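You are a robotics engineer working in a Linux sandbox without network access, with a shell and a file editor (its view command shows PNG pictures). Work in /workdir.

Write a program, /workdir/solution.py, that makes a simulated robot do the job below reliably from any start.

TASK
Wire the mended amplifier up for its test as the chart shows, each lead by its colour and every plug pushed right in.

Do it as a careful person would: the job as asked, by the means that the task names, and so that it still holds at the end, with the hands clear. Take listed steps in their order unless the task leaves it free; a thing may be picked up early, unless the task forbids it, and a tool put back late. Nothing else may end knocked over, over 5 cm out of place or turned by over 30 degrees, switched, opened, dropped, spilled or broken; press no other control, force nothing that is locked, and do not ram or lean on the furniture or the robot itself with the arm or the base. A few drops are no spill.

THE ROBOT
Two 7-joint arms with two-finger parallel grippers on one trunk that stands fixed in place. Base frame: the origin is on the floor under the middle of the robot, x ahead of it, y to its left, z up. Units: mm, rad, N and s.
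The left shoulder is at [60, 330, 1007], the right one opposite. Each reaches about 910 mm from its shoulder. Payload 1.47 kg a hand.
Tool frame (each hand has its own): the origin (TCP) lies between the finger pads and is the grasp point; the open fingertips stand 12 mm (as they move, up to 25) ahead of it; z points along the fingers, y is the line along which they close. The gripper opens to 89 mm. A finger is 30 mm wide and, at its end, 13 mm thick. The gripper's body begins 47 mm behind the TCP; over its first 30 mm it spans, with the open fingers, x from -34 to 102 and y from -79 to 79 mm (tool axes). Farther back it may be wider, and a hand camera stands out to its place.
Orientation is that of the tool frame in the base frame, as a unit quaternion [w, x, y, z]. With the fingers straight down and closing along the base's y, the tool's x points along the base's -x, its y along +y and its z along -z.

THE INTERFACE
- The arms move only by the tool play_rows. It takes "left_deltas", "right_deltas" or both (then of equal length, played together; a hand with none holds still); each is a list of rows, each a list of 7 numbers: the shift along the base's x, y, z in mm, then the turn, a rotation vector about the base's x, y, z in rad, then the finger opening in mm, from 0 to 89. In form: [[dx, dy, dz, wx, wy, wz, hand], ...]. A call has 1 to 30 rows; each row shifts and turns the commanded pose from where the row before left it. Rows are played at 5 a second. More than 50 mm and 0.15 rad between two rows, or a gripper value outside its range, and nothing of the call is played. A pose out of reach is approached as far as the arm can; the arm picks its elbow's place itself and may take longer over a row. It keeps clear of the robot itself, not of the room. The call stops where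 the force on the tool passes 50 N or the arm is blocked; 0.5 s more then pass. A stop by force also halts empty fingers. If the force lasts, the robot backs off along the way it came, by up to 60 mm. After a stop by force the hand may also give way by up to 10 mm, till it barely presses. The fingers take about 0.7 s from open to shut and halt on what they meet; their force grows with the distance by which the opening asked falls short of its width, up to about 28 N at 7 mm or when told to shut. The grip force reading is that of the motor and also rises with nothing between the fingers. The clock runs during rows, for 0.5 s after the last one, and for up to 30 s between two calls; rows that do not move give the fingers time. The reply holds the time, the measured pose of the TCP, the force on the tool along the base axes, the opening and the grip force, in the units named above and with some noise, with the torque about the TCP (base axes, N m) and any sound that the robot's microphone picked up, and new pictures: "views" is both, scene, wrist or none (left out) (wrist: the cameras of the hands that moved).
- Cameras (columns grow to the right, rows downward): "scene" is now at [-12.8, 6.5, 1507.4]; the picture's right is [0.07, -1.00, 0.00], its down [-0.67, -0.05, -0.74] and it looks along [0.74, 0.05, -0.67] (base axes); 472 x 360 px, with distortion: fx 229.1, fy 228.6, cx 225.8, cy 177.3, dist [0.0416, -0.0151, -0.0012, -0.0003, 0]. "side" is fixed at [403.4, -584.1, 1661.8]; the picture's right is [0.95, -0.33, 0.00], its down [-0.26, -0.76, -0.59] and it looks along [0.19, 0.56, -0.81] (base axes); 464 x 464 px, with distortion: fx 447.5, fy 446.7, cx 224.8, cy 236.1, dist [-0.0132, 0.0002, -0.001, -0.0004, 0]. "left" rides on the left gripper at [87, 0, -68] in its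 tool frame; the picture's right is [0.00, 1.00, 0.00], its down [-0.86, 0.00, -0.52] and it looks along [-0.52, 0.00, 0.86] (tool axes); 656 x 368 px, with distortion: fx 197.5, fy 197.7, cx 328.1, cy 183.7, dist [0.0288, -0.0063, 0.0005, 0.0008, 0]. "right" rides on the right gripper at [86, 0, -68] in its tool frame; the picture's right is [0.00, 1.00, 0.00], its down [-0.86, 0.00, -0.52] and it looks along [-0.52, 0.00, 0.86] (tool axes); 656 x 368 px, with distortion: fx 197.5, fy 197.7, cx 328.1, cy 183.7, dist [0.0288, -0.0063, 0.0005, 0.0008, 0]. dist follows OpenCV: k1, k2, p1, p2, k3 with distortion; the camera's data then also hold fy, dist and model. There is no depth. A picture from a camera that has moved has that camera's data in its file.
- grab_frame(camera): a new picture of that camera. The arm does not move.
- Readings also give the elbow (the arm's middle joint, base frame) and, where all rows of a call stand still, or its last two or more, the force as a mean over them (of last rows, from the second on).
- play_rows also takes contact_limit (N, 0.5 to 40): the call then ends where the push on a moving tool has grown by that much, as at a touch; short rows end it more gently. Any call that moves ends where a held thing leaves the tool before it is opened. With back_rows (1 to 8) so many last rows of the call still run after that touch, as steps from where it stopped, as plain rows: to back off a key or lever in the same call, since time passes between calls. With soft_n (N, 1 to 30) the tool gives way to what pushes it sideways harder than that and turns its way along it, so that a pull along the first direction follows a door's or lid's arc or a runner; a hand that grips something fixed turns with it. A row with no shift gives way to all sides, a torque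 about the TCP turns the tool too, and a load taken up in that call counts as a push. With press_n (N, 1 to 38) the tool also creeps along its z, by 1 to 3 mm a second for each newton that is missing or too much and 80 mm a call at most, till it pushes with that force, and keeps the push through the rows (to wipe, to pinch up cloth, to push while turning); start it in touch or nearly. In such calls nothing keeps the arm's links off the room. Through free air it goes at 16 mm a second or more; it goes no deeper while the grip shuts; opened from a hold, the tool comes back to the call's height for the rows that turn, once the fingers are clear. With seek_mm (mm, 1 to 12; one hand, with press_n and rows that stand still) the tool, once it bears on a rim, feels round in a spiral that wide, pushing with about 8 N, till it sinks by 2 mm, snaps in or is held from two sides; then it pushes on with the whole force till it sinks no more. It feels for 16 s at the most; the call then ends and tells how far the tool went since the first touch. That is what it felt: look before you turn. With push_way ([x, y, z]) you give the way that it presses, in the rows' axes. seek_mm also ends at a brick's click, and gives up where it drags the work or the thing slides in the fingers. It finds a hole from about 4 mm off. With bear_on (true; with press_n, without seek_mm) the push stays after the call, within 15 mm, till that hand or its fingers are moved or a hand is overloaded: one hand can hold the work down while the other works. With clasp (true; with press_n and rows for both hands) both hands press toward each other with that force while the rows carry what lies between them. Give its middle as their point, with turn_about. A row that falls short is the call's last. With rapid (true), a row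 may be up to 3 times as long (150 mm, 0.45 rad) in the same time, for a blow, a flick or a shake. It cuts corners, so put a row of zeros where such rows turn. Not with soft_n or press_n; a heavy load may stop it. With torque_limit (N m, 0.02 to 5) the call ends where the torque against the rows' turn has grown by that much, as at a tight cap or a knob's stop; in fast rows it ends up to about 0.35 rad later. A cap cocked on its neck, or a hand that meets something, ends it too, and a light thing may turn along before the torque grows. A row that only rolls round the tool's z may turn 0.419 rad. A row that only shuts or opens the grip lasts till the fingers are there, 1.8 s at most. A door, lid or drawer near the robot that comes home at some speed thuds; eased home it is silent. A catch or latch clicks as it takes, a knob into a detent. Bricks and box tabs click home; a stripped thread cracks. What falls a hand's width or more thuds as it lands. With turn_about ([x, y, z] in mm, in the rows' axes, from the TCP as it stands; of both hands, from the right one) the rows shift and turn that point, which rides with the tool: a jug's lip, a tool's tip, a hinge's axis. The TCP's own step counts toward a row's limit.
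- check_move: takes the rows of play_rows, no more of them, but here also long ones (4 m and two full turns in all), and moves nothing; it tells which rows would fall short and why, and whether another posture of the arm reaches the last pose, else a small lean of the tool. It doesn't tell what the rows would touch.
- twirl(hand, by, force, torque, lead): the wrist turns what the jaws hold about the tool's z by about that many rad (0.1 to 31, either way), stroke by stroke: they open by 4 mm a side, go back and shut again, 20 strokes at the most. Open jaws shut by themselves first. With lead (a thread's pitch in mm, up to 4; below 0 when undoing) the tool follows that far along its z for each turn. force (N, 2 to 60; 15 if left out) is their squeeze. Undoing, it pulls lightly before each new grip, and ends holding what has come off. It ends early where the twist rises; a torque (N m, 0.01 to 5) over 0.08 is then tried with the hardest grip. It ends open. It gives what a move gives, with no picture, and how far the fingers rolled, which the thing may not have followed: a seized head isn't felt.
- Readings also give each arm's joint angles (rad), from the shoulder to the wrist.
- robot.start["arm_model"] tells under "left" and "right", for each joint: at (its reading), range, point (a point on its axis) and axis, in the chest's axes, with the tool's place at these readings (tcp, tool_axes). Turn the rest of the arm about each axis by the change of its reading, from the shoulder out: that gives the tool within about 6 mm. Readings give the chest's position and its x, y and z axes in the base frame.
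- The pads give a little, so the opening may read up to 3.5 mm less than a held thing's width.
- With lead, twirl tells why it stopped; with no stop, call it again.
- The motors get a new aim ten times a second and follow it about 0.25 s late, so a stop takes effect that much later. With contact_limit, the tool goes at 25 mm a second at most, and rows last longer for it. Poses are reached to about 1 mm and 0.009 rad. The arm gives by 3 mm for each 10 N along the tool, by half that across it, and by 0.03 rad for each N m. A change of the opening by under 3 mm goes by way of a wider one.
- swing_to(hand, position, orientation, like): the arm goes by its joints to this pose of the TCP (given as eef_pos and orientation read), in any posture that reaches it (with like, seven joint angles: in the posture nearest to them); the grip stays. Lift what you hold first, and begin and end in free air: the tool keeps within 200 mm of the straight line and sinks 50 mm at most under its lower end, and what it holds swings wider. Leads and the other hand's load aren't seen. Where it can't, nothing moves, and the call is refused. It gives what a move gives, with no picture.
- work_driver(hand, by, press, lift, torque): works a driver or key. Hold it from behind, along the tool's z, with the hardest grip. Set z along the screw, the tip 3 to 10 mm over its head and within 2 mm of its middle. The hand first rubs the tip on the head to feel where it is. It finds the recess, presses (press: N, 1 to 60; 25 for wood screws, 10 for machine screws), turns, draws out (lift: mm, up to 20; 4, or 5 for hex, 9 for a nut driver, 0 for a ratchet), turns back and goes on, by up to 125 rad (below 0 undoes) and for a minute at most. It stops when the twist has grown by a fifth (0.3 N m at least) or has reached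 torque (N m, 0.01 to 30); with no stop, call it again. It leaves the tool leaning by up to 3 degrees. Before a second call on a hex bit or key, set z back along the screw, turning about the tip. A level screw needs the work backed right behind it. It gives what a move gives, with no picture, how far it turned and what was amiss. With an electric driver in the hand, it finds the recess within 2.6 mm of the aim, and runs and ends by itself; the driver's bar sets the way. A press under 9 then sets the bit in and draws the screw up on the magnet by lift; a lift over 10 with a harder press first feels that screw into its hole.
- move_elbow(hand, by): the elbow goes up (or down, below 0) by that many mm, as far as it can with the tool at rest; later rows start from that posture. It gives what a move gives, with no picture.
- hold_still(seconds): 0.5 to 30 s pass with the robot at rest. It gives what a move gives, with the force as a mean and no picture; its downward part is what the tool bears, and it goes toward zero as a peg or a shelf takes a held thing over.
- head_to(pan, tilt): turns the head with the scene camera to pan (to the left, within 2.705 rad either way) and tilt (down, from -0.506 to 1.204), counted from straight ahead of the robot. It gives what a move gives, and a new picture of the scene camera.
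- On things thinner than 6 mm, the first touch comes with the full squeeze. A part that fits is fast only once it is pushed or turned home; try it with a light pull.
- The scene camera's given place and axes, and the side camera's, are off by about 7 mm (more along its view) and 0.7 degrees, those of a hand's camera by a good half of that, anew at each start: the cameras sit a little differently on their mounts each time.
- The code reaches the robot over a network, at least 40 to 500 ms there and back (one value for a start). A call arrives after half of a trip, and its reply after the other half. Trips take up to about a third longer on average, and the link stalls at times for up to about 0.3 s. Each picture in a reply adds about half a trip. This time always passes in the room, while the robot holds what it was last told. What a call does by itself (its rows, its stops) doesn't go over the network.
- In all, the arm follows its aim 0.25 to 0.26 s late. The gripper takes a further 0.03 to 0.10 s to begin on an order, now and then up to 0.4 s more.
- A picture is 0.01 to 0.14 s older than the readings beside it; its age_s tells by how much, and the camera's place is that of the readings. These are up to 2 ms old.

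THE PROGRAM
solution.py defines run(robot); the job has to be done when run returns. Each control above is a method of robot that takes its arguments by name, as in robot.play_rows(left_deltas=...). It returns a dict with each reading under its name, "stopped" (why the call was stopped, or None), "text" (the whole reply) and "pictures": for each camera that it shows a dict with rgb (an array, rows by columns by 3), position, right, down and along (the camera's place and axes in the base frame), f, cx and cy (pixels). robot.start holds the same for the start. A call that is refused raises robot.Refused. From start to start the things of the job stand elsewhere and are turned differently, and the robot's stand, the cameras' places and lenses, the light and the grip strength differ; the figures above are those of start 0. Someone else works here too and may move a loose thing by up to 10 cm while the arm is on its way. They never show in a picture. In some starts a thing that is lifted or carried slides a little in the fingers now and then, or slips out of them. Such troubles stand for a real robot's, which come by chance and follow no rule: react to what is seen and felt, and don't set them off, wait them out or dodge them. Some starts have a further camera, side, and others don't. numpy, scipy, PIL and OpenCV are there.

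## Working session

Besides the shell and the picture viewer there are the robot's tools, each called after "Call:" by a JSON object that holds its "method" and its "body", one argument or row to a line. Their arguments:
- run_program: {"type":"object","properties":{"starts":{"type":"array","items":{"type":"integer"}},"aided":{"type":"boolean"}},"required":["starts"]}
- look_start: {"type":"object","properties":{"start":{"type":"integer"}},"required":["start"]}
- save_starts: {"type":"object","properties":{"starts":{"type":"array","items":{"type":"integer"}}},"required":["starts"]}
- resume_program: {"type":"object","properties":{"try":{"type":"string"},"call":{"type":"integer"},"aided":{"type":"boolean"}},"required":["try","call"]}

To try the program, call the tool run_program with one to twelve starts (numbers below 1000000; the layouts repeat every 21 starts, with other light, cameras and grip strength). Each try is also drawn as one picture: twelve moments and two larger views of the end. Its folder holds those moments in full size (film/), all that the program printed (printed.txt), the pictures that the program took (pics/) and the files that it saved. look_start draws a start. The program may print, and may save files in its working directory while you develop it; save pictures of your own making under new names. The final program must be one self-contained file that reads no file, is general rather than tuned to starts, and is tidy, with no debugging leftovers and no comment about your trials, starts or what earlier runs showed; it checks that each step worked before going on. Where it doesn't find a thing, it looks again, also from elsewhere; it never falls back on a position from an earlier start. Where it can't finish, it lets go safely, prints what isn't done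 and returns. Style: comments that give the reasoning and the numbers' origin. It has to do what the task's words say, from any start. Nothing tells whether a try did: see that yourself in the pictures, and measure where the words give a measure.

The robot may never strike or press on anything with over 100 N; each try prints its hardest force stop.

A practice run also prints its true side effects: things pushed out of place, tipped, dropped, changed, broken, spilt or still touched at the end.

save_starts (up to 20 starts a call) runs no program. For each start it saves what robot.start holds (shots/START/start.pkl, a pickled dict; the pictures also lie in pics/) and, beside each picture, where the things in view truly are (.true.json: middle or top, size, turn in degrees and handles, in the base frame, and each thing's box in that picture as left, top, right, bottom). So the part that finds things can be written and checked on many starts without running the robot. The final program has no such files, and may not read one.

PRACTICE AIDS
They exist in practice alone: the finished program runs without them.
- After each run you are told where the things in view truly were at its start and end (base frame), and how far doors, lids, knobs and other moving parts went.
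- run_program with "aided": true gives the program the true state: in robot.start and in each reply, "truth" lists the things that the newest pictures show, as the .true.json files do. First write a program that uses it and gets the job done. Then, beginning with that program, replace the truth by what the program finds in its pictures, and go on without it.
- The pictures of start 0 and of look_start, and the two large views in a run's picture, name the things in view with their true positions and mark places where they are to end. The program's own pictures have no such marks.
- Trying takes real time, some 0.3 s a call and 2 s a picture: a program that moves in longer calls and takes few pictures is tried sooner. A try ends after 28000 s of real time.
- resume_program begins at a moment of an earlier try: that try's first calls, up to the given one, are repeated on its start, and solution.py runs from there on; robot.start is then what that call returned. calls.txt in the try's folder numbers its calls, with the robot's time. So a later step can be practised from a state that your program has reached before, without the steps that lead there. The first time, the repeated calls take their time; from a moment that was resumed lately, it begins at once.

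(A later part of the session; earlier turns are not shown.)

Call:
{"method": "run_program", "body": {
  "starts": [0,2,4,6,9,15],
  "aided": true
}}

```text
start 0: the program ran to its end; ended at 38 s after 19 calls; force stops 0; side effects: none; picture: runs/006_start0/film.png
truly, at the start (base frame, mm): red test lead middle [598.0, -33.0, 745.0]; red plug middle [608.0, 77.0, 748.0], turned -172.0 degrees; red plug middle [557.0, 70.0, 748.0], turned -172.0 degrees; black test lead middle [790.0, -398.0, 745.0]; black plug middle [681.0, -382.0, 748.0], turned -85.0 degrees; black plug middle [685.0, -434.0, 748.0], turned -85.0 degrees; yellow test lead middle [552.0, -221.0, 745.0]; yellow plug middle [599.0, -121.0, 748.0], turned 168.0 degrees; yellow plug middle [548.0, -110.0, 748.0], turned 168.0 degrees; green test lead middle [759.0, 319.0, 745.0]; green plug middle [659.0, 366.0, 748.0], turned -102.0 degrees; green plug middle [648.0, 315.0, 748.0], turned -102.0 degrees; blue test lead middle [602.0, 289.0, 745.0]; blue plug middle [539.0, 201.0, 748.0], turned -26.0 degrees; blue plug middle [586.0, 178.0, 748.0], turned -26.0 degrees; white test lead middle [646.0, 458.0, 745.0]
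truly, at the end (base frame, mm): red test lead middle [598.0, -33.0, 745.0]; red plug middle [608.0, 77.0, 748.0], turned -172.0 degrees; red plug middle [557.0, 70.0, 748.0], turned -172.0 degrees; black test lead middle [790.0, -398.0, 745.0]; black plug middle [681.0, -382.0, 748.0], turned -85.0 degrees; black plug middle [685.0, -434.0, 748.0], turned -85.0 degrees; yellow test lead middle [552.0, -221.0, 745.0]; yellow plug middle [599.0, -121.0, 748.0], turned 168.0 degrees; yellow plug middle [548.0, -110.0, 748.0], turned 168.0 degrees; green test lead middle [759.0, 319.0, 745.0]; green plug middle [659.0, 366.0, 748.0], turned -102.0 degrees; green plug middle [648.0, 315.0, 748.0], turned -102.0 degrees; blue test lead middle [602.0, 289.0, 745.0]; blue plug middle [539.0, 201.0, 748.0], turned -26.0 degrees; blue plug middle [586.0, 178.0, 748.0], turned -26.0 degrees; white test lead middle [646.0, 458.0, 745.0]
  #1 play_  real=1.4 t=1.8 r n=6 p=[400.2, -431.8, 1049.7] F=[0.0, -0.4, 0.3] w=88.6 gf=0.1 q=[ 1.1 -0.9 -0.9  2.2 -0.7  1.6 -2.8]
  #2 play_  real=1.6 t=4.0 l n=8 p=[576.6, 99.5, 929.2] F=[-0.9, 0.4, 0.8] w=88.9 gf=0.2 q=[ 0.7  0.4 -0.3  1.7  0.1  1.1 -2.8]
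  #3 grab_ {'camera': 'left'} real=1.6
recognised True [665.6   5.3 739.5] 0.14635742051004286
4 0.0005489549830883789
  #4 play_  real=2.9 t=8.3 l n=14 p=[614.9, 354.9, 940.5] F=[0.9, 0.4, 0.8] w=88.9 gf=0.0 q=[ 0.4  0.4 -0.6  1.7  0.3  1.2 -1.8]
  #5 grab_ {'camera': 'left'} real=2.8
1 0.0033794414858050463
  #6 play_  real=2.7 t=12.2 l n=14 p=[601.0, 118.5, 869.4] F=[0.2, -0.3, 0.0] w=88.9 gf=0.1 q=[ 1.2  0.4 -0.8  2.1  0.4  0.5  0.2]
  #7 grab_ {'camera': 'left'} real=1.7
11 0.0009447342938528891
  #8 play_  real=2.4 t=15.6 l n=10 p=[559.6, 69.0, 870.0] F=[-0.8, -0.4, 0.9] w=88.9 gf=0.1 q=[ 1.7  1.1 -0.9  2.4  0.8 -0.8  0.6]
  #9 grab_ {'camera': 'left'} real=1.9
10 0.015864585530721342
  #10 play_  real=2.9 t=19.3 l n=11 p=[396.0, 431.7, 998.5] F=[-0.1, 0.3, -0.6] w=88.9 gf=0.0 q=[ 2.2  0.5 -2.6  2.3  0.2  1.2 -0.2]
  #11 play_  real=2.3 t=22.4 r n=12 p=[579.9, -98.8, 928.7] F=[-1.3, 0.1, -0.3] w=88.6 gf=0.2 q=[ 2.7 -0.7 -2.   1.6 -0.6  1.3 -2.3]
  #12 grab_ {'camera': 'right'} real=1.8
2 0.01716669297800877
  #13 play_  real=3.0 t=26.6 r n=14 p=[619.0, -339.0, 943.3] F=[0.3, -0.2, -0.3] w=88.6 gf=0.0 q=[ 2.3 -0.5 -2.2  1.7 -0.3  1.2 -1.4]
  #14 grab_ {'camera': 'right'} real=1.3
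1 0.01394350003764089
  #15 play_  real=2.9 t=30.6 r n=14 p=[599.3, -98.9, 873.3] F=[0.7, 0.1, -0.1] w=88.6 gf=0.1 q=[ 2.9 -0.4 -2.5  2.  -0.7  0.6  0.9]
  #16 grab_ {'camera': 'right'} real=1.5
10 0.046946468169466016
  #17 play_  real=2.5 t=34.3 r n=10 p=[560.2, -49.8, 874.1] F=[-0.3, 0.6, 0.0] w=88.6 gf=0.0 q=[ 3.  -0.6 -2.2  2.4 -2.4  1.4  2.6]
  #18 grab_ {'camera': 'right'} real=1.2
7 0.08305249303356277
  #19 play_  real=2.8 t=38.2 r n=11 p=[398.8, -429.2, 1001.7] F=[1.1, 0.6, -0.1] w=88.6 gf=0.1 q=[ 0.9  0.6 -1.7  1.9 -2.5 -1.4  2.5]
BENCH [669.6   9.4 742.7] -0.041514963374458064 {'left': array([ 3.7,  3.9, -1. , -5.3,  1.5,  2.9]), 'right': array([ 2. ,  3.8, -6.4,  4.4,  3.9, -2. ])}
[[ 0.  -0.1  0.1 -0.2  0.   0.1  0.1  0.   0.   0.  -0.   0.   0.2 -0.3]
 [ 0.2  0.2  0.3  0.   0.1  0.  -0.1  0.  -0.  -0.1 -0.1 -0.3 -0.8  0.5]
 [ 0.1  0.1 -0.4 -0.1  0.1 -0.  -0.  -0.1 -0.1 -0.1  0.1 -0.2 -0.8  1.8]]
real time 46

start 2: the program ran to its end; ended at 41 s after 19 calls; force stops 0; side effects: none; picture: runs/006_start2/film.png
truly, at the start (base frame, mm): red test lead middle [552.0, -85.0, 745.0]; red plug middle [602.0, 13.0, 748.0], turned 167.0 degrees; red plug middle [551.0, 25.0, 748.0], turned 167.0 degrees; black test lead middle [749.0, -503.0, 745.0]; black plug middle [675.0, -420.0, 748.0], turned -125.0 degrees; black plug middle [646.0, -463.0, 748.0], turned -125.0 degrees; yellow test lead middle [583.0, -289.0, 745.0]; yellow plug middle [610.0, -182.0, 748.0], turned 179.0 degrees; yellow plug middle [559.0, -182.0, 748.0], turned 179.0 degrees; green test lead middle [757.0, 326.0, 745.0]; green plug middle [649.0, 353.0, 748.0], turned -91.0 degrees; green plug middle [649.0, 301.0, 748.0], turned -91.0 degrees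; blue test lead middle [584.0, 226.0, 745.0]; blue plug middle [548.0, 122.0, 748.0], turned -6.0 degrees; blue plug middle [599.0, 117.0, 748.0], turned -6.0 degrees; white test lead middle [718.0, 445.0, 745.0]
truly, at the end (base frame, mm): red test lead middle [552.0, -85.0, 745.0]; red plug middle [602.0, 13.0, 748.0], turned 167.0 degrees; red plug middle [551.0, 25.0, 748.0], turned 167.0 degrees; black test lead middle [749.0, -503.0, 745.0]; black plug middle [675.0, -420.0, 748.0], turned -125.0 degrees; black plug middle [646.0, -463.0, 748.0], turned -125.0 degrees; yellow test lead middle [583.0, -289.0, 745.0]; yellow plug middle [610.0, -182.0, 748.0], turned 179.0 degrees; yellow plug middle [559.0, -182.0, 748.0], turned 179.0 degrees; green test lead middle [757.0, 326.0, 745.0]; green plug middle [649.0, 353.0, 748.0], turned -91.0 degrees; green plug middle [649.0, 301.0, 748.0], turned -91.0 degrees; blue test lead middle [584.0, 226.0, 745.0]; blue plug middle [548.0, 122.0, 748.0], turned -6.0 degrees; blue plug middle [599.0, 117.0, 748.0], turned -6.0 degrees; white test lead middle [718.0, 445.0, 745.0]
  #1 play_  real=1.8 t=1.9 r n=6 p=[398.3, -430.2, 1050.3] F=[-1.2, -0.9, 0.1] w=88.9 gf=0.0 q=[ 1.1 -0.9 -0.9  2.2 -0.7  1.6 -2.8]
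  #2 play_  real=1.8 t=4.5 l n=9 p=[579.9, 100.2, 929.6] F=[0.5, 0.5, -0.3] w=88.5 gf=0.1 q=[ 0.8  0.4 -0.5  1.7  0.2  1.1 -2.9]
  #3 grab_ {'camera': 'left'} real=1.8
recognised True [674.4   9.4 743.4] -0.21373270411388035
3 0.001475383477270498
  #4 play_  real=3.0 t=9.1 l n=14 p=[626.2, 359.6, 943.7] F=[0.2, -0.3, -0.1] w=88.5 gf=0.2 q=[ 0.6  0.5 -0.9  1.6  0.5  1.2 -1.9]
  #5 grab_ {'camera': 'left'} real=3.0
1 0.0028611841688643835
  #6 play_  real=2.9 t=13.2 l n=14 p=[600.1, 119.1, 873.7] F=[-0.7, -0.2, 0.8] w=88.5 gf=0.1 q=[ 1.4  0.6 -1.1  2.   0.7  0.6 -0.1]
  #7 grab_ {'camera': 'left'} real=2.1
11 0.00526455037498863
  #8 play_  real=2.6 t=16.8 l n=10 p=[559.0, 69.2, 873.4] F=[-0.1, -0.5, 0.4] w=88.5 gf=0.1 q=[ 1.3  0.9 -0.5  2.3  0.9 -1.1  0.2]
  #9 grab_ {'camera': 'left'} real=2.0
4 0.011813179044793289
  #10 play_  real=3.3 t=21.5 l n=11 p=[399.2, 429.6, 999.8] F=[0.2, 0.8, -0.1] w=88.5 gf=0.0 q=[ 1.7 -0.7 -1.4  1.9  2.5 -1.4 -2.4]
  #11 play_  real=2.5 t=24.7 r n=12 p=[578.9, -99.2, 930.7] F=[0.7, 0.6, 0.4] w=88.9 gf=0.1 q=[ 2.7 -0.7 -2.   1.6 -0.6  1.3 -2.3]
  #12 grab_ {'camera': 'right'} real=2.0
8 0.017425584691977747
  #13 play_  real=3.3 t=29.4 r n=14 p=[618.8, -341.1, 942.5] F=[0.5, 0.1, 0.0] w=88.9 gf=0.1 q=[ 2.3 -0.5 -2.2  1.7 -0.3  1.2 -1.4]
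  #14 grab_ {'camera': 'right'} real=1.3
1 0.014755084369042493
  #15 play_  real=2.6 t=33.5 r n=14 p=[599.7, -101.4, 872.7] F=[-0.3, 0.3, -0.3] w=88.9 gf=0.0 q=[ 2.9 -0.4 -2.5  2.  -0.7  0.6  0.9]
  #16 grab_ {'camera': 'right'} real=1.8
9 0.02707230093552937
  #17 play_  real=2.8 t=37.2 r n=10 p=[560.5, -50.4, 873.1] F=[0.3, -0.3, -0.7] w=88.9 gf=0.0 q=[ 3.  -0.6 -2.2  2.4 -2.4  1.4  2.6]
  #18 grab_ {'camera': 'right'} real=1.3
9 0.05506395403216402
  #19 play_  real=2.7 t=41.3 r n=11 p=[400.9, -429.2, 1001.7] F=[-0.1, -0.9, 0.2] w=88.9 gf=0.1 q=[ 0.9  0.6 -1.7  1.9 -2.5 -1.4  2.5]
BENCH [669.1   9.4 741.9] -0.05880241835541115 {'left': array([ 0.4, -3.2, -1.8,  6.4, -1.8, -2.8]), 'right': array([ 4. ,  0.9,  4.8, -2.2,  2.9, -0.2])}
[[ 0.1  0.   0.  -0.  -0.1 -0.1 -0.1  0.  -0.  -0.  -0.1 -0.1  0.1  0.3]
 [ 0.4 -0.3  0.2 -0.2 -0.1 -0.2 -0.1 -0.2 -0.1 -0.   0.1  0.2  0.2  0. ]
 [-0.5  0.2 -0.3 -0.1 -0.   0.1  0.1  0.1  0.2  0.3  0.2  0.1 -0.1 -0.4]]
real time 49

start 4: the program ran to its end; ended at 40 s after 19 calls; force stops 0; side effects: none; picture: runs/006_start4/film.png
truly, at the start (base frame, mm): red test lead middle [530.0, 77.0, 745.0]; red plug middle [583.0, 173.0, 748.0], turned 165.0 degrees; red plug middle [533.0, 187.0, 748.0], turned 165.0 degrees; black test lead middle [747.0, -345.0, 745.0]; black plug middle [658.0, -280.0, 748.0], turned -113.0 degrees; black plug middle [638.0, -328.0, 748.0], turned -113.0 degrees; yellow test lead middle [550.0, 4.0, 745.0]; yellow plug middle [581.0, 110.0, 748.0], turned 177.0 degrees; yellow plug middle [529.0, 112.0, 748.0], turned 177.0 degrees; green test lead middle [805.0, 443.0, 745.0]; green plug middle [695.0, 457.0, 748.0], turned -83.0 degrees; green plug middle [701.0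, 405.0, 748.0], turned -83.0 degrees; blue test lead middle [559.0, 397.0, 745.0]; blue plug middle [529.0, 291.0, 748.0], turned -3.0 degrees; blue plug middle [580.0, 288.0, 748.0], turned -3.0 degrees; white test lead middle [776.0, 641.0, 745.0]
truly, at the end (base frame, mm): red test lead middle [530.0, 77.0, 745.0]; red plug middle [583.0, 173.0, 748.0], turned 165.0 degrees; red plug middle [533.0, 187.0, 748.0], turned 165.0 degrees; black test lead middle [747.0, -345.0, 745.0]; black plug middle [658.0, -280.0, 748.0], turned -113.0 degrees; black plug middle [638.0, -328.0, 748.0], turned -113.0 degrees; yellow test lead middle [550.0, 4.0, 745.0]; yellow plug middle [581.0, 110.0, 748.0], turned 177.0 degrees; yellow plug middle [529.0, 112.0, 748.0], turned 177.0 degrees; green test lead middle [805.0, 443.0, 745.0]; green plug middle [695.0, 457.0, 748.0], turned -83.0 degrees; green plug middle [701.0, 405.0, 748.0], turned -83.0 degrees; blue test lead middle [559.0, 397.0, 745.0]; blue plug middle [529.0, 291.0, 748.0], turned -3.0 degrees; blue plug middle [580.0, 288.0, 748.0], turned -3.0 degrees; white test lead middle [776.0, 641.0, 745.0]
  #1 play_  real=1.9 t=2.5 r n=9 p=[399.2, -429.2, 1049.7] F=[0.2, 1.3, 0.9] w=88.9 gf=0.0 q=[ 0.8 -0.7 -0.8  2.2 -0.5  1.5 -3. ]
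  #2 play_  real=2.1 t=5.1 l n=10 p=[580.0, 99.6, 929.2] F=[0.2, -0.7, -0.1] w=88.9 gf=0.1 q=[ 0.9  0.4 -0.6  1.7  0.3  1.1 -2.9]
  #3 grab_ {'camera': 'left'} real=2.3
recognised True [668.9 107.8 735.3] -0.3449885345780217
8 0.0012473313297789448
  #4 play_  real=2.9 t=9.4 l n=14 p=[620.0, 458.9, 935.1] F=[0.0, 0.5, -0.6] w=88.9 gf=0.1 q=[ 0.5  0.6 -0.9  1.6  0.6  1.3 -2.2]
  #5 grab_ {'camera': 'left'} real=2.6
1 0.0012064584054343186
  #6 play_  real=2.8 t=13.2 l n=14 p=[600.4, 218.7, 864.9] F=[0.7, -0.2, -0.2] w=88.9 gf=0.0 q=[ 1.4  0.6 -1.2  2.1  0.9  0.6 -0.4]
  #7 grab_ {'camera': 'left'} real=2.3
11 0.005975425408280444
  #8 play_  real=2.6 t=16.9 l n=10 p=[560.7, 169.7, 867.8] F=[0.1, -0.2, 0.4] w=88.9 gf=0.0 q=[ 2.1  1.9 -1.3  2.4  3.   0.4 -1.1]
  #9 grab_ {'camera': 'left'} real=1.4
8 0.021793854365185442
  #10 play_  real=3.0 t=20.6 l n=11 p=[399.3, 431.4, 1000.4] F=[0.6, -0.2, -0.5] w=88.9 gf=0.0 q=[ 1.7  0.7 -2.3  2.3  0.6  1.4 -0.5]
  #11 play_  real=3.0 t=23.7 r n=12 p=[577.7, -99.0, 928.3] F=[-0.1, -0.3, 0.1] w=88.9 gf=0.1 q=[ 1.1  0.5 -0.8  1.7  0.4  1.1 -3. ]
  #12 grab_ {'camera': 'right'} real=1.3
8 0.020965827031083965
  #13 play_  real=2.9 t=28.1 r n=14 p=[619.5, -239.7, 942.2] F=[-0.3, 0.0, -0.4] w=88.9 gf=0.1 q=[ 1.   0.6 -1.1  1.6  0.6  1.3 -1.8]
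  #14 grab_ {'camera': 'right'} real=1.8
1 0.026397399800501375
  #15 play_  real=2.7 t=32.1 r n=14 p=[599.9, 0.6, 872.5] F=[0.3, -0.4, -0.2] w=88.9 gf=0.0 q=[ 1.6  1.  -1.2  1.7  1.   0.9  0. ]
  #16 grab_ {'camera': 'right'} real=1.2
10 0.04746712137152543
  #17 play_  real=2.8 t=35.8 r n=10 p=[559.7, 50.4, 873.5] F=[-0.1, 0.5, -0.6] w=88.9 gf=0.1 q=[ 2.   1.7 -1.3  2.   1.4 -0.   0.5]
  #18 grab_ {'camera': 'right'} real=2.3
9 0.06616159868420368
  #19 play_  real=3.8 t=40.1 r n=14 p=[397.6, -430.6, 1000.1] F=[0.7, 0.3, 0.2] w=88.9 gf=0.1 q=[ 2.   0.6 -2.5  2.3  0.4  1.3 -0.3]
BENCH [670.7 110.2 742.1] 0.0453647894286647 {'left': array([ 1.2,  3.6, -5.6, -3.8,  3.8, -5.5]), 'right': array([ 4. ,  1.9, -0.9, -9.4, -0. , -2.9])}
[[ 0.1 -0.  -0.   0.  -0.1 -0.  -0.  -0.  -0.  -0.  -0.1 -0.1 -0.1  0.3]
 [ 0.3  0.2  0.1 -0.1 -0.1 -0.1 -0.1 -0.1 -0.1 -0.1 -0.  -0.   0.1  0.1]
 [-0.1 -0.1  0.1  0.1  0.1  0.1 -0.1  0.1  0.1 -0.  -0.1 -0.1  0.2 -0.3]]
real time 50

start 6: the program ran to its end; ended at 37 s after 19 calls; force stops 0; side effects: none; picture: runs/006_start6/film.png
truly, at the start (base frame, mm): red test lead middle [596.0, -59.0, 745.0]; red plug middle [614.0, 50.0, 748.0], turned -176.0 degrees; red plug middle [562.0, 47.0, 748.0], turned -176.0 degrees; black test lead middle [786.0, -475.0, 745.0]; black plug middle [693.0, -416.0, 748.0], turned -109.0 degrees; black plug middle [676.0, -466.0, 748.0], turned -109.0 degrees; yellow test lead middle [585.0, -269.0, 745.0]; yellow plug middle [619.0, -164.0, 748.0], turned 176.0 degrees; yellow plug middle [568.0, -160.0, 748.0], turned 176.0 degrees; green test lead middle [852.0, 396.0, 745.0]; green plug middle [746.0, 365.0, 748.0], turned -60.0 degrees; green plug middle [772.0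, 320.0, 748.0], turned -60.0 degrees; blue test lead middle [534.0, 285.0, 745.0]; blue plug middle [537.0, 175.0, 748.0], turned 15.0 degrees; blue plug middle [587.0, 188.0, 748.0], turned 15.0 degrees; white test lead middle [676.0, 392.0, 745.0]
truly, at the end (base frame, mm): red test lead middle [596.0, -59.0, 745.0]; red plug middle [614.0, 50.0, 748.0], turned -176.0 degrees; red plug middle [562.0, 47.0, 748.0], turned -176.0 degrees; black test lead middle [786.0, -475.0, 745.0]; black plug middle [693.0, -416.0, 748.0], turned -109.0 degrees; black plug middle [676.0, -466.0, 748.0], turned -109.0 degrees; yellow test lead middle [585.0, -269.0, 745.0]; yellow plug middle [619.0, -164.0, 748.0], turned 176.0 degrees; yellow plug middle [568.0, -160.0, 748.0], turned 176.0 degrees; green test lead middle [852.0, 396.0, 745.0]; green plug middle [746.0, 365.0, 748.0], turned -60.0 degrees; green plug middle [772.0, 320.0, 748.0], turned -60.0 degrees; blue test lead middle [534.0, 285.0, 745.0]; blue plug middle [537.0, 175.0, 748.0], turned 15.0 degrees; blue plug middle [587.0, 188.0, 748.0], turned 15.0 degrees; white test lead middle [676.0, 392.0, 745.0]
  #1 play_  real=1.6 t=2.1 r n=7 p=[399.5, -429.6, 1049.5] F=[-0.5, 0.3, -0.1] w=88.9 gf=0.1 q=[ 1.1 -0.9 -0.9  2.2 -0.7  1.6 -2.8]
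  #2 play_  real=1.5 t=4.0 l n=7 p=[579.7, 99.1, 929.1] F=[0.3, -0.7, -0.5] w=88.8 gf=0.0 q=[ 0.6  0.4 -0.2  1.7  0.1  1.1 -2.8]
  #3 grab_ {'camera': 'left'} real=1.6
recognised True [670.1   7.  742.4] -0.1825204067995969
7 0.0011065416854592058
  #4 play_  real=3.1 t=8.1 l n=14 p=[619.6, 356.9, 943.0] F=[0.2, -0.1, 0.0] w=88.8 gf=0.1 q=[ 0.4  0.4 -0.6  1.7  0.3  1.2 -1.8]
  #5 grab_ {'camera': 'left'} real=3.2
1 0.001637289907250761
  #6 play_  real=2.7 t=11.7 l n=14 p=[598.1, 119.3, 872.1] F=[-0.1, -0.5, 0.9] w=88.8 gf=0.0 q=[ 1.2  0.4 -0.8  2.1  0.3  0.5  0.2]
  #7 grab_ {'camera': 'left'} real=1.7
11 0.0015467602518413062
  #8 play_  real=2.2 t=14.9 l n=10 p=[559.0, 69.7, 871.9] F=[0.1, 1.0, 0.4] w=88.8 gf=0.0 q=[ 1.8  1.2 -1.   2.4  0.8 -0.7  0.7]
  #9 grab_ {'camera': 'left'} real=1.6
9 0.013326956679676982
  #10 play_  real=3.1 t=19.2 l n=11 p=[400.3, 430.6, 1000.6] F=[0.1, 0.4, -0.5] w=88.8 gf=0.0 q=[ 2.3  0.5 -2.7  2.3  0.2  1.2 -0.2]
  #11 play_  real=2.3 t=22.1 r n=12 p=[580.0, -99.4, 929.1] F=[0.2, 0.5, 0.2] w=88.9 gf=0.0 q=[ 2.7 -0.7 -2.   1.6 -0.6  1.2 -2.3]
  #12 grab_ {'camera': 'right'} real=1.8
9 0.017399143519028826
  #13 play_  real=2.9 t=26.2 r n=14 p=[620.2, -340.5, 942.1] F=[0.5, -0.6, -0.5] w=88.9 gf=0.0 q=[ 2.3 -0.5 -2.2  1.7 -0.3  1.2 -1.4]
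  #14 grab_ {'camera': 'right'} real=1.3
1 0.016598673557808752
  #15 play_  real=2.5 t=29.9 r n=14 p=[600.7, -100.7, 872.0] F=[0.9, -0.1, -0.6] w=88.9 gf=0.0 q=[ 2.9 -0.4 -2.4  2.  -0.7  0.6  1. ]
  #16 grab_ {'camera': 'right'} real=1.7
10 0.03631533982309065
  #17 play_  real=2.5 t=33.3 r n=10 p=[560.3, -51.0, 871.8] F=[-0.3, -0.1, 0.0] w=88.9 gf=0.1 q=[ 3.  -0.6 -2.2  2.4 -2.4  1.4  2.6]
  #18 grab_ {'camera': 'right'} real=1.5
10 0.08906706057479141
  #19 play_  real=3.0 t=36.9 r n=11 p=[400.1, -430.6, 1000.0] F=[0.0, 0.7, -0.7] w=88.9 gf=0.0 q=[ 0.9  0.6 -1.7  1.9 -2.5 -1.4  2.5]
BENCH [669.7   9.  741.3] -0.1048064532329484 {'left': array([ 2.8, -1.7,  0.4, -2.4, -0.8, -1.6]), 'right': array([ 0.1, -0.5,  4.3, -4.8,  3. ,  1.6])}
[[-0.2 -0.1  0.1  0.1  0.1  0.1  0.1  0.  -0.  -0.  -0.1 -0.1  0.  -0.1]
 [ 0.3  0.5  0.5  0.3  0.1 -0.  -0.2  0.1  0.  -0.2 -0.3 -0.3 -0.5 -0.4]
 [ 0.1 -0.  -0.3 -0.2 -0.2 -0.  -0.1 -0.  -0.   0.1  0.2  0.2  0.   0.2]]
real time 46

start 9: the program ran to its end; ended at 47 s after 20 calls; force stops 0; side effects: none; picture: runs/006_start9/film.png
truly, at the start (base frame, mm): red test lead middle [522.0, -56.0, 744.0]; red plug middle [578.0, 39.0, 748.0], turned 163.0 degrees; red plug middle [529.0, 54.0, 748.0], turned 163.0 degrees; black test lead middle [725.0, -388.0, 745.0]; black plug middle [611.0, -393.0, 748.0], turned -61.0 degrees; black plug middle [636.0, -439.0, 748.0], turned -61.0 degrees; yellow test lead middle [607.0, -239.0, 745.0]; yellow plug middle [590.0, -130.0, 748.0], turned -158.0 degrees; yellow plug middle [542.0, -149.0, 748.0], turned -158.0 degrees; green test lead middle [762.0, 353.0, 745.0]; green plug middle [652.0, 353.0, 748.0], turned -76.0 degrees; green plug middle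 [664.0, 303.0, 748.0], turned -76.0 degrees; blue test lead middle [607.0, 287.0, 745.0]; blue plug middle [570.0, 183.0, 748.0], turned -6.0 degrees; blue plug middle [622.0, 177.0, 748.0], turned -6.0 degrees; white test lead middle [728.0, 484.0, 745.0]
truly, at the end (base frame, mm): red test lead middle [522.0, -56.0, 744.0]; red plug middle [578.0, 39.0, 748.0], turned 163.0 degrees; red plug middle [529.0, 54.0, 748.0], turned 163.0 degrees; black test lead middle [725.0, -388.0, 745.0]; black plug middle [611.0, -393.0, 748.0], turned -61.0 degrees; black plug middle [636.0, -439.0, 748.0], turned -61.0 degrees; yellow test lead middle [607.0, -239.0, 745.0]; yellow plug middle [590.0, -130.0, 748.0], turned -158.0 degrees; yellow plug middle [542.0, -149.0, 748.0], turned -158.0 degrees; green test lead middle [762.0, 353.0, 745.0]; green plug middle [652.0, 353.0, 748.0], turned -76.0 degrees; green plug middle [664.0, 303.0, 748.0], turned -76.0 degrees; blue test lead middle [607.0, 287.0, 745.0]; blue plug middle [570.0, 183.0, 748.0], turned -6.0 degrees; blue plug middle [622.0, 177.0, 748.0], turned -6.0 degrees; white test lead middle [728.0, 484.0, 745.0]
 p=[401.1, -429.2, 1050.6] F=[0.6, 0.1, 0.3] w=88.9 gf=0.1 q=[-0.8 -0.5  0.4  2.2  0.2  1.4  2.7]
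  #2 play_  real=1.6 t=4.5 l n=8 p=[580.0, 99.7, 930.5] F=[0.0, 0.2, -0.2] w=88.7 gf=0.1 q=[ 0.6  0.4 -0.3  1.7  0.1  1.1 -2.8]
  #3 grab_ {'camera': 'left'} real=1.6
recognised True [668.1   8.1 739.7] 0.029480182405393407
6 0.0012719702513095399
  #4 play_  real=2.9 t=8.7 l n=14 p=[617.5, 358.4, 940.0] F=[0.7, 0.4, -0.3] w=88.7 gf=0.2 q=[ 0.4  0.4 -0.6  1.7  0.3  1.2 -1.8]
  #5 grab_ {'camera': 'left'} real=3.3
1 0.0009796165466013917
  #6 play_  real=3.0 t=12.4 l n=14 p=[599.0, 120.0, 870.7] F=[0.0, -0.3, -0.3] w=88.7 gf=0.0 q=[ 1.2  0.4 -0.8  2.1  0.3  0.5  0.2]
  #7 grab_ {'camera': 'left'} real=1.7
11 0.0016015637481245903
  #8 play_  real=2.3 t=15.6 l n=10 p=[558.7, 70.4, 871.1] F=[1.0, 0.4, -0.9] w=88.7 gf=0.1 q=[ 1.7  1.2 -0.9  2.4  0.8 -0.7  0.7]
  #9 grab_ {'camera': 'left'} real=1.8
7 0.012455915101639905
  #10 play_  real=3.1 t=19.8 l n=11 p=[399.9, 430.9, 1001.0] F=[-0.2, 0.0, 0.0] w=88.7 gf=0.1 q=[ 2.3  0.5 -2.7  2.3  0.2  1.2 -0.2]
  #11 play_  real=4.7 t=26.6 r n=30 p=[513.8, -219.7, 972.4] F=[-0.6, 0.2, 0.1] w=88.9 gf=0.0 q=[-0.1 -0.   0.3  2.   0.   1.1 -0.6]
  #12 play_  real=4.2 t=31.7 r n=19 p=[578.3, -100.5, 928.5] F=[-0.3, -0.5, 0.7] w=88.9 gf=0.1 q=[-0.1  0.4  0.6  1.7 -0.2  1.1 -2.6]
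  #13 grab_ {'camera': 'right'} real=1.6
7 0.017985344954226434
  #14 play_  real=2.8 t=35.8 r n=14 p=[618.6, -341.0, 940.5] F=[0.1, 0.2, -1.1] w=88.9 gf=0.0 q=[-0.3  0.3  0.3  1.7  0.   1.1 -1.6]
  #15 grab_ {'camera': 'right'} real=1.3
1 0.01636290455915912
  #16 play_  real=2.8 t=39.6 r n=14 p=[597.9, -99.4, 871.0] F=[0.0, -0.2, -0.3] w=88.9 gf=0.0 q=[ 0.4  0.3  0.   2.  -0.3  0.5  0.7]
  #17 grab_ {'camera': 'right'} real=2.4
10 0.04859419635532447
  #18 play_  real=2.8 t=43.2 r n=10 p=[558.1, -51.4, 870.6] F=[-0.3, 0.0, 0.8] w=88.9 gf=0.0 q=[ 1.1  0.4 -0.4  2.3 -2.2  1.   2.9]
  #19 grab_ {'camera': 'right'} real=1.3
8 0.13050777774739686
  #20 play_  real=2.7 t=46.8 r n=11 p=[397.4, -429.4, 998.1] F=[0.1, 0.2, 0.4] w=88.9 gf=0.1 q=[ 0.9 -0.8 -0.9  2.3 -0.6  1.4  0.5]
BENCH [669.3   9.4 741.8] -0.041257300537865575 {'left': array([ 0.3,  1.4, -1.8, -4.4,  3.7,  2.5]), 'right': array([-1. ,  1.2, -5.7,  1.5, -4.8,  5.9])}
[[ 0.2 -0.3  0.2  0.   0.  -0.  -0.   0.  -0.  -0.  -0.2 -0.1  0.3 -0. ]
 [ 0.4 -0.4  0.5  0.2  0.  -0.  -0.2  0.1  0.  -0.   0.   0.1 -0.5 -0.2]
 [-0.5  1.3 -0.5  0.1 -0.3 -0.2 -0.2 -0.1  0.1  0.1  0.2  0.3 -0.6  0.5]]
real time 54

start 15: the program ran to its end; ended at 41 s after 19 calls; force stops 0; side effects: none; picture: runs/006_start15/film.png
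truly, at the start (base frame, mm): red test lead middle [536.0, 32.0, 745.0]; red plug middle [592.0, 127.0, 748.0], turned 163.0 degrees; red plug middle [542.0, 143.0, 748.0], turned 163.0 degrees; black test lead middle [669.0, -385.0, 745.0]; black plug middle [564.0, -352.0, 748.0], turned -94.0 degrees; black plug middle [561.0, -404.0, 748.0], turned -94.0 degrees; yellow test lead middle [607.0, -204.0, 745.0]; yellow plug middle [606.0, -94.0, 748.0], turned -166.0 degrees; yellow plug middle [556.0, -106.0, 748.0], turned -166.0 degrees; green test lead middle [768.0, 379.0, 745.0]; green plug middle [666.0, 423.0, 748.0], turned -99.0 degrees; green plug middle [657.0, 372.0, 748.0], turned -100.0 degrees; blue test lead middle [567.0, 336.0, 745.0]; blue plug middle [530.0, 230.0, 748.0], turned 1.0 degrees; blue plug middle [582.0, 231.0, 748.0], turned 1.0 degrees; white test lead middle [661.0, 409.0, 745.0]
truly, at the end (base frame, mm): red test lead middle [536.0, 32.0, 745.0]; red plug middle [592.0, 127.0, 748.0], turned 163.0 degrees; red plug middle [542.0, 143.0, 748.0], turned 163.0 degrees; black test lead middle [669.0, -385.0, 745.0]; black plug middle [564.0, -352.0, 748.0], turned -94.0 degrees; black plug middle [561.0, -404.0, 748.0], turned -94.0 degrees; yellow test lead middle [607.0, -204.0, 745.0]; yellow plug middle [606.0, -94.0, 748.0], turned -166.0 degrees; yellow plug middle [556.0, -106.0, 748.0], turned -166.0 degrees; green test lead middle [768.0, 379.0, 745.0]; green plug middle [666.0, 423.0, 748.0], turned -99.0 degrees; green plug middle [657.0, 372.0, 748.0], turned -100.0 degrees; blue test lead middle [567.0, 336.0, 745.0]; blue plug middle [530.0, 230.0, 748.0], turned 1.0 degrees; blue plug middle [582.0, 231.0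, 748.0], turned 1.0 degrees; white test lead middle [661.0, 409.0, 745.0]
  #1 play_  real=1.6 t=2.1 r n=7 p=[399.1, -433.5, 1048.9] F=[0.0, 0.6, -0.3] w=89.0 gf=0.1 q=[ 0.9 -0.8 -0.8  2.2 -0.5  1.5 -2.9]
  #2 play_  real=1.6 t=4.2 l n=7 p=[581.1, 100.6, 930.1] F=[-0.2, 1.2, -0.6] w=88.8 gf=0.0 q=[ 0.6  0.4 -0.2  1.7  0.1  1.1 -2.8]
  #3 grab_ {'camera': 'left'} real=1.8
recognised True [670.9  57.7 741.3] 0.49943304428916235
11 0.0008212019476303567
  #4 play_  real=3.1 t=8.8 l n=14 p=[620.7, 409.4, 940.3] F=[-0.7, -0.4, -0.4] w=88.8 gf=0.0 q=[ 0.3  0.4 -0.6  1.6  0.3  1.2 -1.9]
  #5 grab_ {'camera': 'left'} real=3.0
1 0.0007975059312741451
  #6 play_  real=2.9 t=12.8 l n=14 p=[600.3, 172.5, 870.8] F=[-0.3, 0.2, -0.8] w=88.8 gf=0.0 q=[ 1.1  0.4 -0.8  2.1  0.3  0.4  0.1]
  #7 grab_ {'camera': 'left'} real=1.8
11 0.007913095803246506
  #8 play_  real=2.3 t=16.6 l n=10 p=[560.6, 121.1, 872.3] F=[0.0, 0.5, 0.2] w=88.8 gf=0.0 q=[ 1.5  1.  -0.8  2.5  0.7 -1.   0.5]
  #9 grab_ {'camera': 'left'} real=1.9
11 0.018656202505368924
  #10 play_  real=3.1 t=20.7 l n=11 p=[399.5, 431.6, 1002.0] F=[0.0, 0.4, 0.3] w=88.8 gf=0.1 q=[ 2.   0.6 -2.4  2.3  0.4  1.3 -0.3]
  #11 play_  real=2.4 t=23.8 r n=12 p=[578.1, -99.4, 929.6] F=[-0.4, 0.6, -1.3] w=89.0 gf=0.1 q=[ 1.2  0.5 -0.9  1.7  0.5  1.2 -3. ]
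  #12 grab_ {'camera': 'right'} real=2.0
0 0.018656202505368924
  #13 play_  real=3.0 t=28.2 r n=14 p=[621.0, -290.8, 942.7] F=[1.4, 0.0, -0.5] w=89.0 gf=0.0 q=[ 1.   0.7 -1.2  1.7  0.7  1.3 -2. ]
  #14 grab_ {'camera': 'right'} real=1.3
1 0.016661728654668195
  #15 play_  real=2.7 t=32.3 r n=14 p=[600.3, -50.4, 871.7] F=[-0.3, -0.3, 0.4] w=89.0 gf=0.1 q=[ 1.6  1.  -1.4  1.8  1.1  0.9 -0.1]
  #16 grab_ {'camera': 'right'} real=1.8
10 0.022685093303579155
  #17 play_  real=2.4 t=36.2 r n=10 p=[560.7, -0.6, 871.8] F=[0.3, 0.8, 0.9] w=89.0 gf=0.0 q=[ 2.   1.7 -1.3  2.   2.3 -0.  -0.4]
  #18 grab_ {'camera': 'right'} real=1.4
1 0.028650896678144022
  #19 play_  real=3.8 t=41.2 r n=12 p=[400.2, -429.5, 999.2] F=[0.2, 0.5, -0.3] w=89.0 gf=0.1 q=[ 1.9  0.6 -2.3  2.3  0.5  1.3 -0.4]
BENCH [670.3  59.9 742.5] 0.03846495203171043 {'left': array([ 2.9,  0.9, -1.6,  2.9, -1.9,  6.2]), 'right': array([ 0.4,  1.4,  3. , -5.3,  3.6,  0.4])}
[[ 0.2 -0.  -0.  -0.1 -0.2 -0.1 -0.  -0.   0.  -0.   0.   0.1 -0.   0.1]
 [ 0.1 -0.3 -0.1 -0.1 -0.1 -0.1 -0.  -0.  -0.1  0.  -0.   0.   0.2  0.3]
 [-0.8 -0.4 -0.3 -0.2  0.1  0.1  0.   0.1  0.1  0.1  0.1  0.1  0.4  0.5]]
real time 48
```

```bash
cd /workdir && ls && ls runs && cat mk.sh && cat src/a_base.py
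```

```text
dev.py
e1.py
e2.py
e3.py
e4.py
geo.py
mk.sh
pics
runs
shots
show.py
solution.py
src
start0
t1.py
t2.py
v
002_start0
003_start0
004_start0
005_start0
006_start0
006_start15
006_start2
006_start4
006_start6
006_start9
#!/bin/bash
cat "$@" > /workdir/solution.py
"""Wire the amplifier up for its test as the chart shows."""
import itertools

import cv2
import numpy as np
from scipy.optimize import least_squares
from scipy.spatial.transform import Rotation

HANDS = ("left", "right")
SIDE = {"left": 1.0, "right": -1.0}
UP = np.array([0.0, 0.0, 1.0])


class Trouble(Exception):
    """A step did not work out; the caller may try it again in another way."""


# ---------------------------------------------------------------- geometry

def vec(*values):
    return np.array(values, float)


def norm(v):
    return float(np.linalg.norm(v))


def turn(rotvec):
    return Rotation.from_rotvec(rotvec).as_matrix()


def turn_of(matrix):
    return Rotation.from_matrix(matrix).as_rotvec()


def about_z(degrees):
    return turn(UP * np.radians(degrees))


def heading(degrees):
    return about_z(degrees)[:, 0]


def bearing(v):
    return float(np.degrees(np.arctan2(v[1], v[0])))


def wrap(degrees):
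    return (degrees + 180.0) % 360.0 - 180.0


def tool_axes(yaw, lean):
    """The hand's axes. With no lean the fingers point down and the camera looks along
    the heading `yaw`; a lean tips the fingers that way too, which lowers the camera."""
    return about_z(yaw) @ turn([0.0, -np.radians(lean), 0.0]) @ np.diag([-1.0, 1.0, -1.0])


def box_corners(low, high):
    return np.array(list(itertools.product(*zip(low, high))), float)


def peak(scores):
    """Row and column of the highest score, refined by a parabola; None at the border."""
    i, j = np.unravel_index(np.argmax(scores), scores.shape)
    if not (0 < i < scores.shape[0] - 1 and 0 < j < scores.shape[1] - 1):
        return None

    def vertex(a, b, c):
        return 0.5 * (a - c) / min(a - 2 * b + c, -1e-9)

    return i + vertex(*scores[i - 1:i + 2, j]), j + vertex(*scores[i, j - 1:j + 2])


# ---------------------------------------------------------------- cameras

class View:
    """One picture of a hand camera, with the error of its mount taken out."""

    def __init__(self, picture, hand, pose, opening):
        self.hand, self.pose, self.opening = hand, pose, opening
        self.rgb = np.asarray(picture["rgb"], np.uint8)
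        self.told_position = np.array(picture["position"], float)
        self.told_axes = np.array([picture[k] for k in ("right", "down", "along")], float).T
        self.focal = vec(picture["f"], picture.get("fy", picture["f"]))
        self.middle = vec(picture["cx"], picture["cy"])
        self.lens = np.array(picture.get("dist", np.zeros(5)), float)
        self.mount(np.zeros(6))

    def mount(self, error):
        """Apply a mount error: shift (mm) and turn (mrad) in the camera's own axes."""
        self.position = self.told_position + self.told_axes @ error[:3]
        self.axes = self.told_axes @ turn(error[3:] * 1e-3)
        return self

    def pixels(self, points):
        """Where points show. What lies behind or far beside the camera lands off the picture."""
        p = (np.asarray(points, float) - self.position) @ self.axes
        depth = np.maximum(p[..., 2], np.hypot(p[..., 0], p[..., 1]) / 2.4 + 1e-6)
        x, y = p[..., 0] / depth, p[..., 1] / depth
        k1, k2, p1, p2, k3 = self.lens
        rr = x * x + y * y
        gain = 1 + rr * (k1 + rr * (k2 + rr * k3))
        u = x * gain + 2 * p1 * x * y + p2 * (rr + 2 * x * x)
        v = y * gain + 2 * p2 * x * y + p1 * (rr + 2 * y * y)
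        return np.stack([u, v], -1) * self.focal + self.middle

    def rays(self, pixels):
        matrix = np.diag([*self.focal, 1.0])
        matrix[:2, 2] = self.middle
        flat = cv2.undistortPointsIter(np.asarray(pixels, float).reshape(-1, 1, 2), matrix, self.lens,
                                       None, None, (cv2.TERM_CRITERIA_COUNT, 20, 0)).reshape(-1, 2)
        return np.c_[flat, np.ones(len(flat))] @ self.axes.T

    def at_height(self, pixels, z):
        rays = self.rays(pixels)
        return self.position + rays * ((z - self.position[2]) / rays[:, 2])[:, None]

    def mm_per_pixel(self, point):
        return float((point - self.position) @ self.axes[:, 2] / self.focal[0])

    def outline(self, points, mask=None):
        """Paint the convex outline of points into a mask of the picture's size."""
        mask = np.zeros(self.rgb.shape[:2], np.uint8) if mask is None else mask
        cv2.fillConvexPoly(mask, cv2.convexHull(np.round(self.pixels(points)).astype(np.int32)), 1)
        return mask

    def own_hand(self):
        """Mask of what the hand hides from its own camera."""
        position, axes = self.pose
        mask = np.zeros(self.rgb.shape[:2], np.uint8)
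        for low, high in gripper_boxes(self.opening)[:-1]:
            self.outline(position + box_corners(low, high) @ axes.T, mask)
        return cv2.dilate(mask, np.ones((5, 5), np.uint8))

    def sample(self, points, image=None):
        """The picture (or a map made from it) at the places where a grid of points shows."""
        uv = self.pixels(points).astype(np.float32)
        return cv2.remap(self.rgb if image is None else image, uv[..., 0], uv[..., 1], cv2.INTER_LINEAR)


def level_grid(middle, half_x, half_y, step, yaw=0.0):
    """Points of a level rectangle; rows run along the heading `yaw`, columns across it."""
    along, across = np.meshgrid(np.arange(-round(half_x / step), round(half_x / step) + 1) * step,
                                np.arange(-round(half_y / step), round(half_y / step) + 1) * step,
                                indexing="ij")
    return middle + along[..., None] * heading(yaw) + across[..., None] * heading(yaw + 90)


def gripper_boxes(opening):
    """The hand as boxes in its own frame: fingers, their links, the body and last the camera.
    The fingers ride on 55 mm links, so their tips go from 12 mm (open) to 25 mm ahead."""
    gap = opening / 2
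    tip = -30 + np.sqrt(55.0 ** 2 - (gap - 9) ** 2)
    boxes = []
    for s in (-1, 1):
        boxes.append(((-15, s * gap, tip - 42), (15, s * (gap + 13), tip)))
        boxes.append(((-17, s * min(gap + 2, 12), -50), (17, s * (gap + 36), tip - 38)))
    return boxes + [((-24, -72, -100), (24, 72, -47)), ((-34, -52, -150), (34, 52, -62)),
                    ((66, -19, -100), (102, 19, -60))]
```

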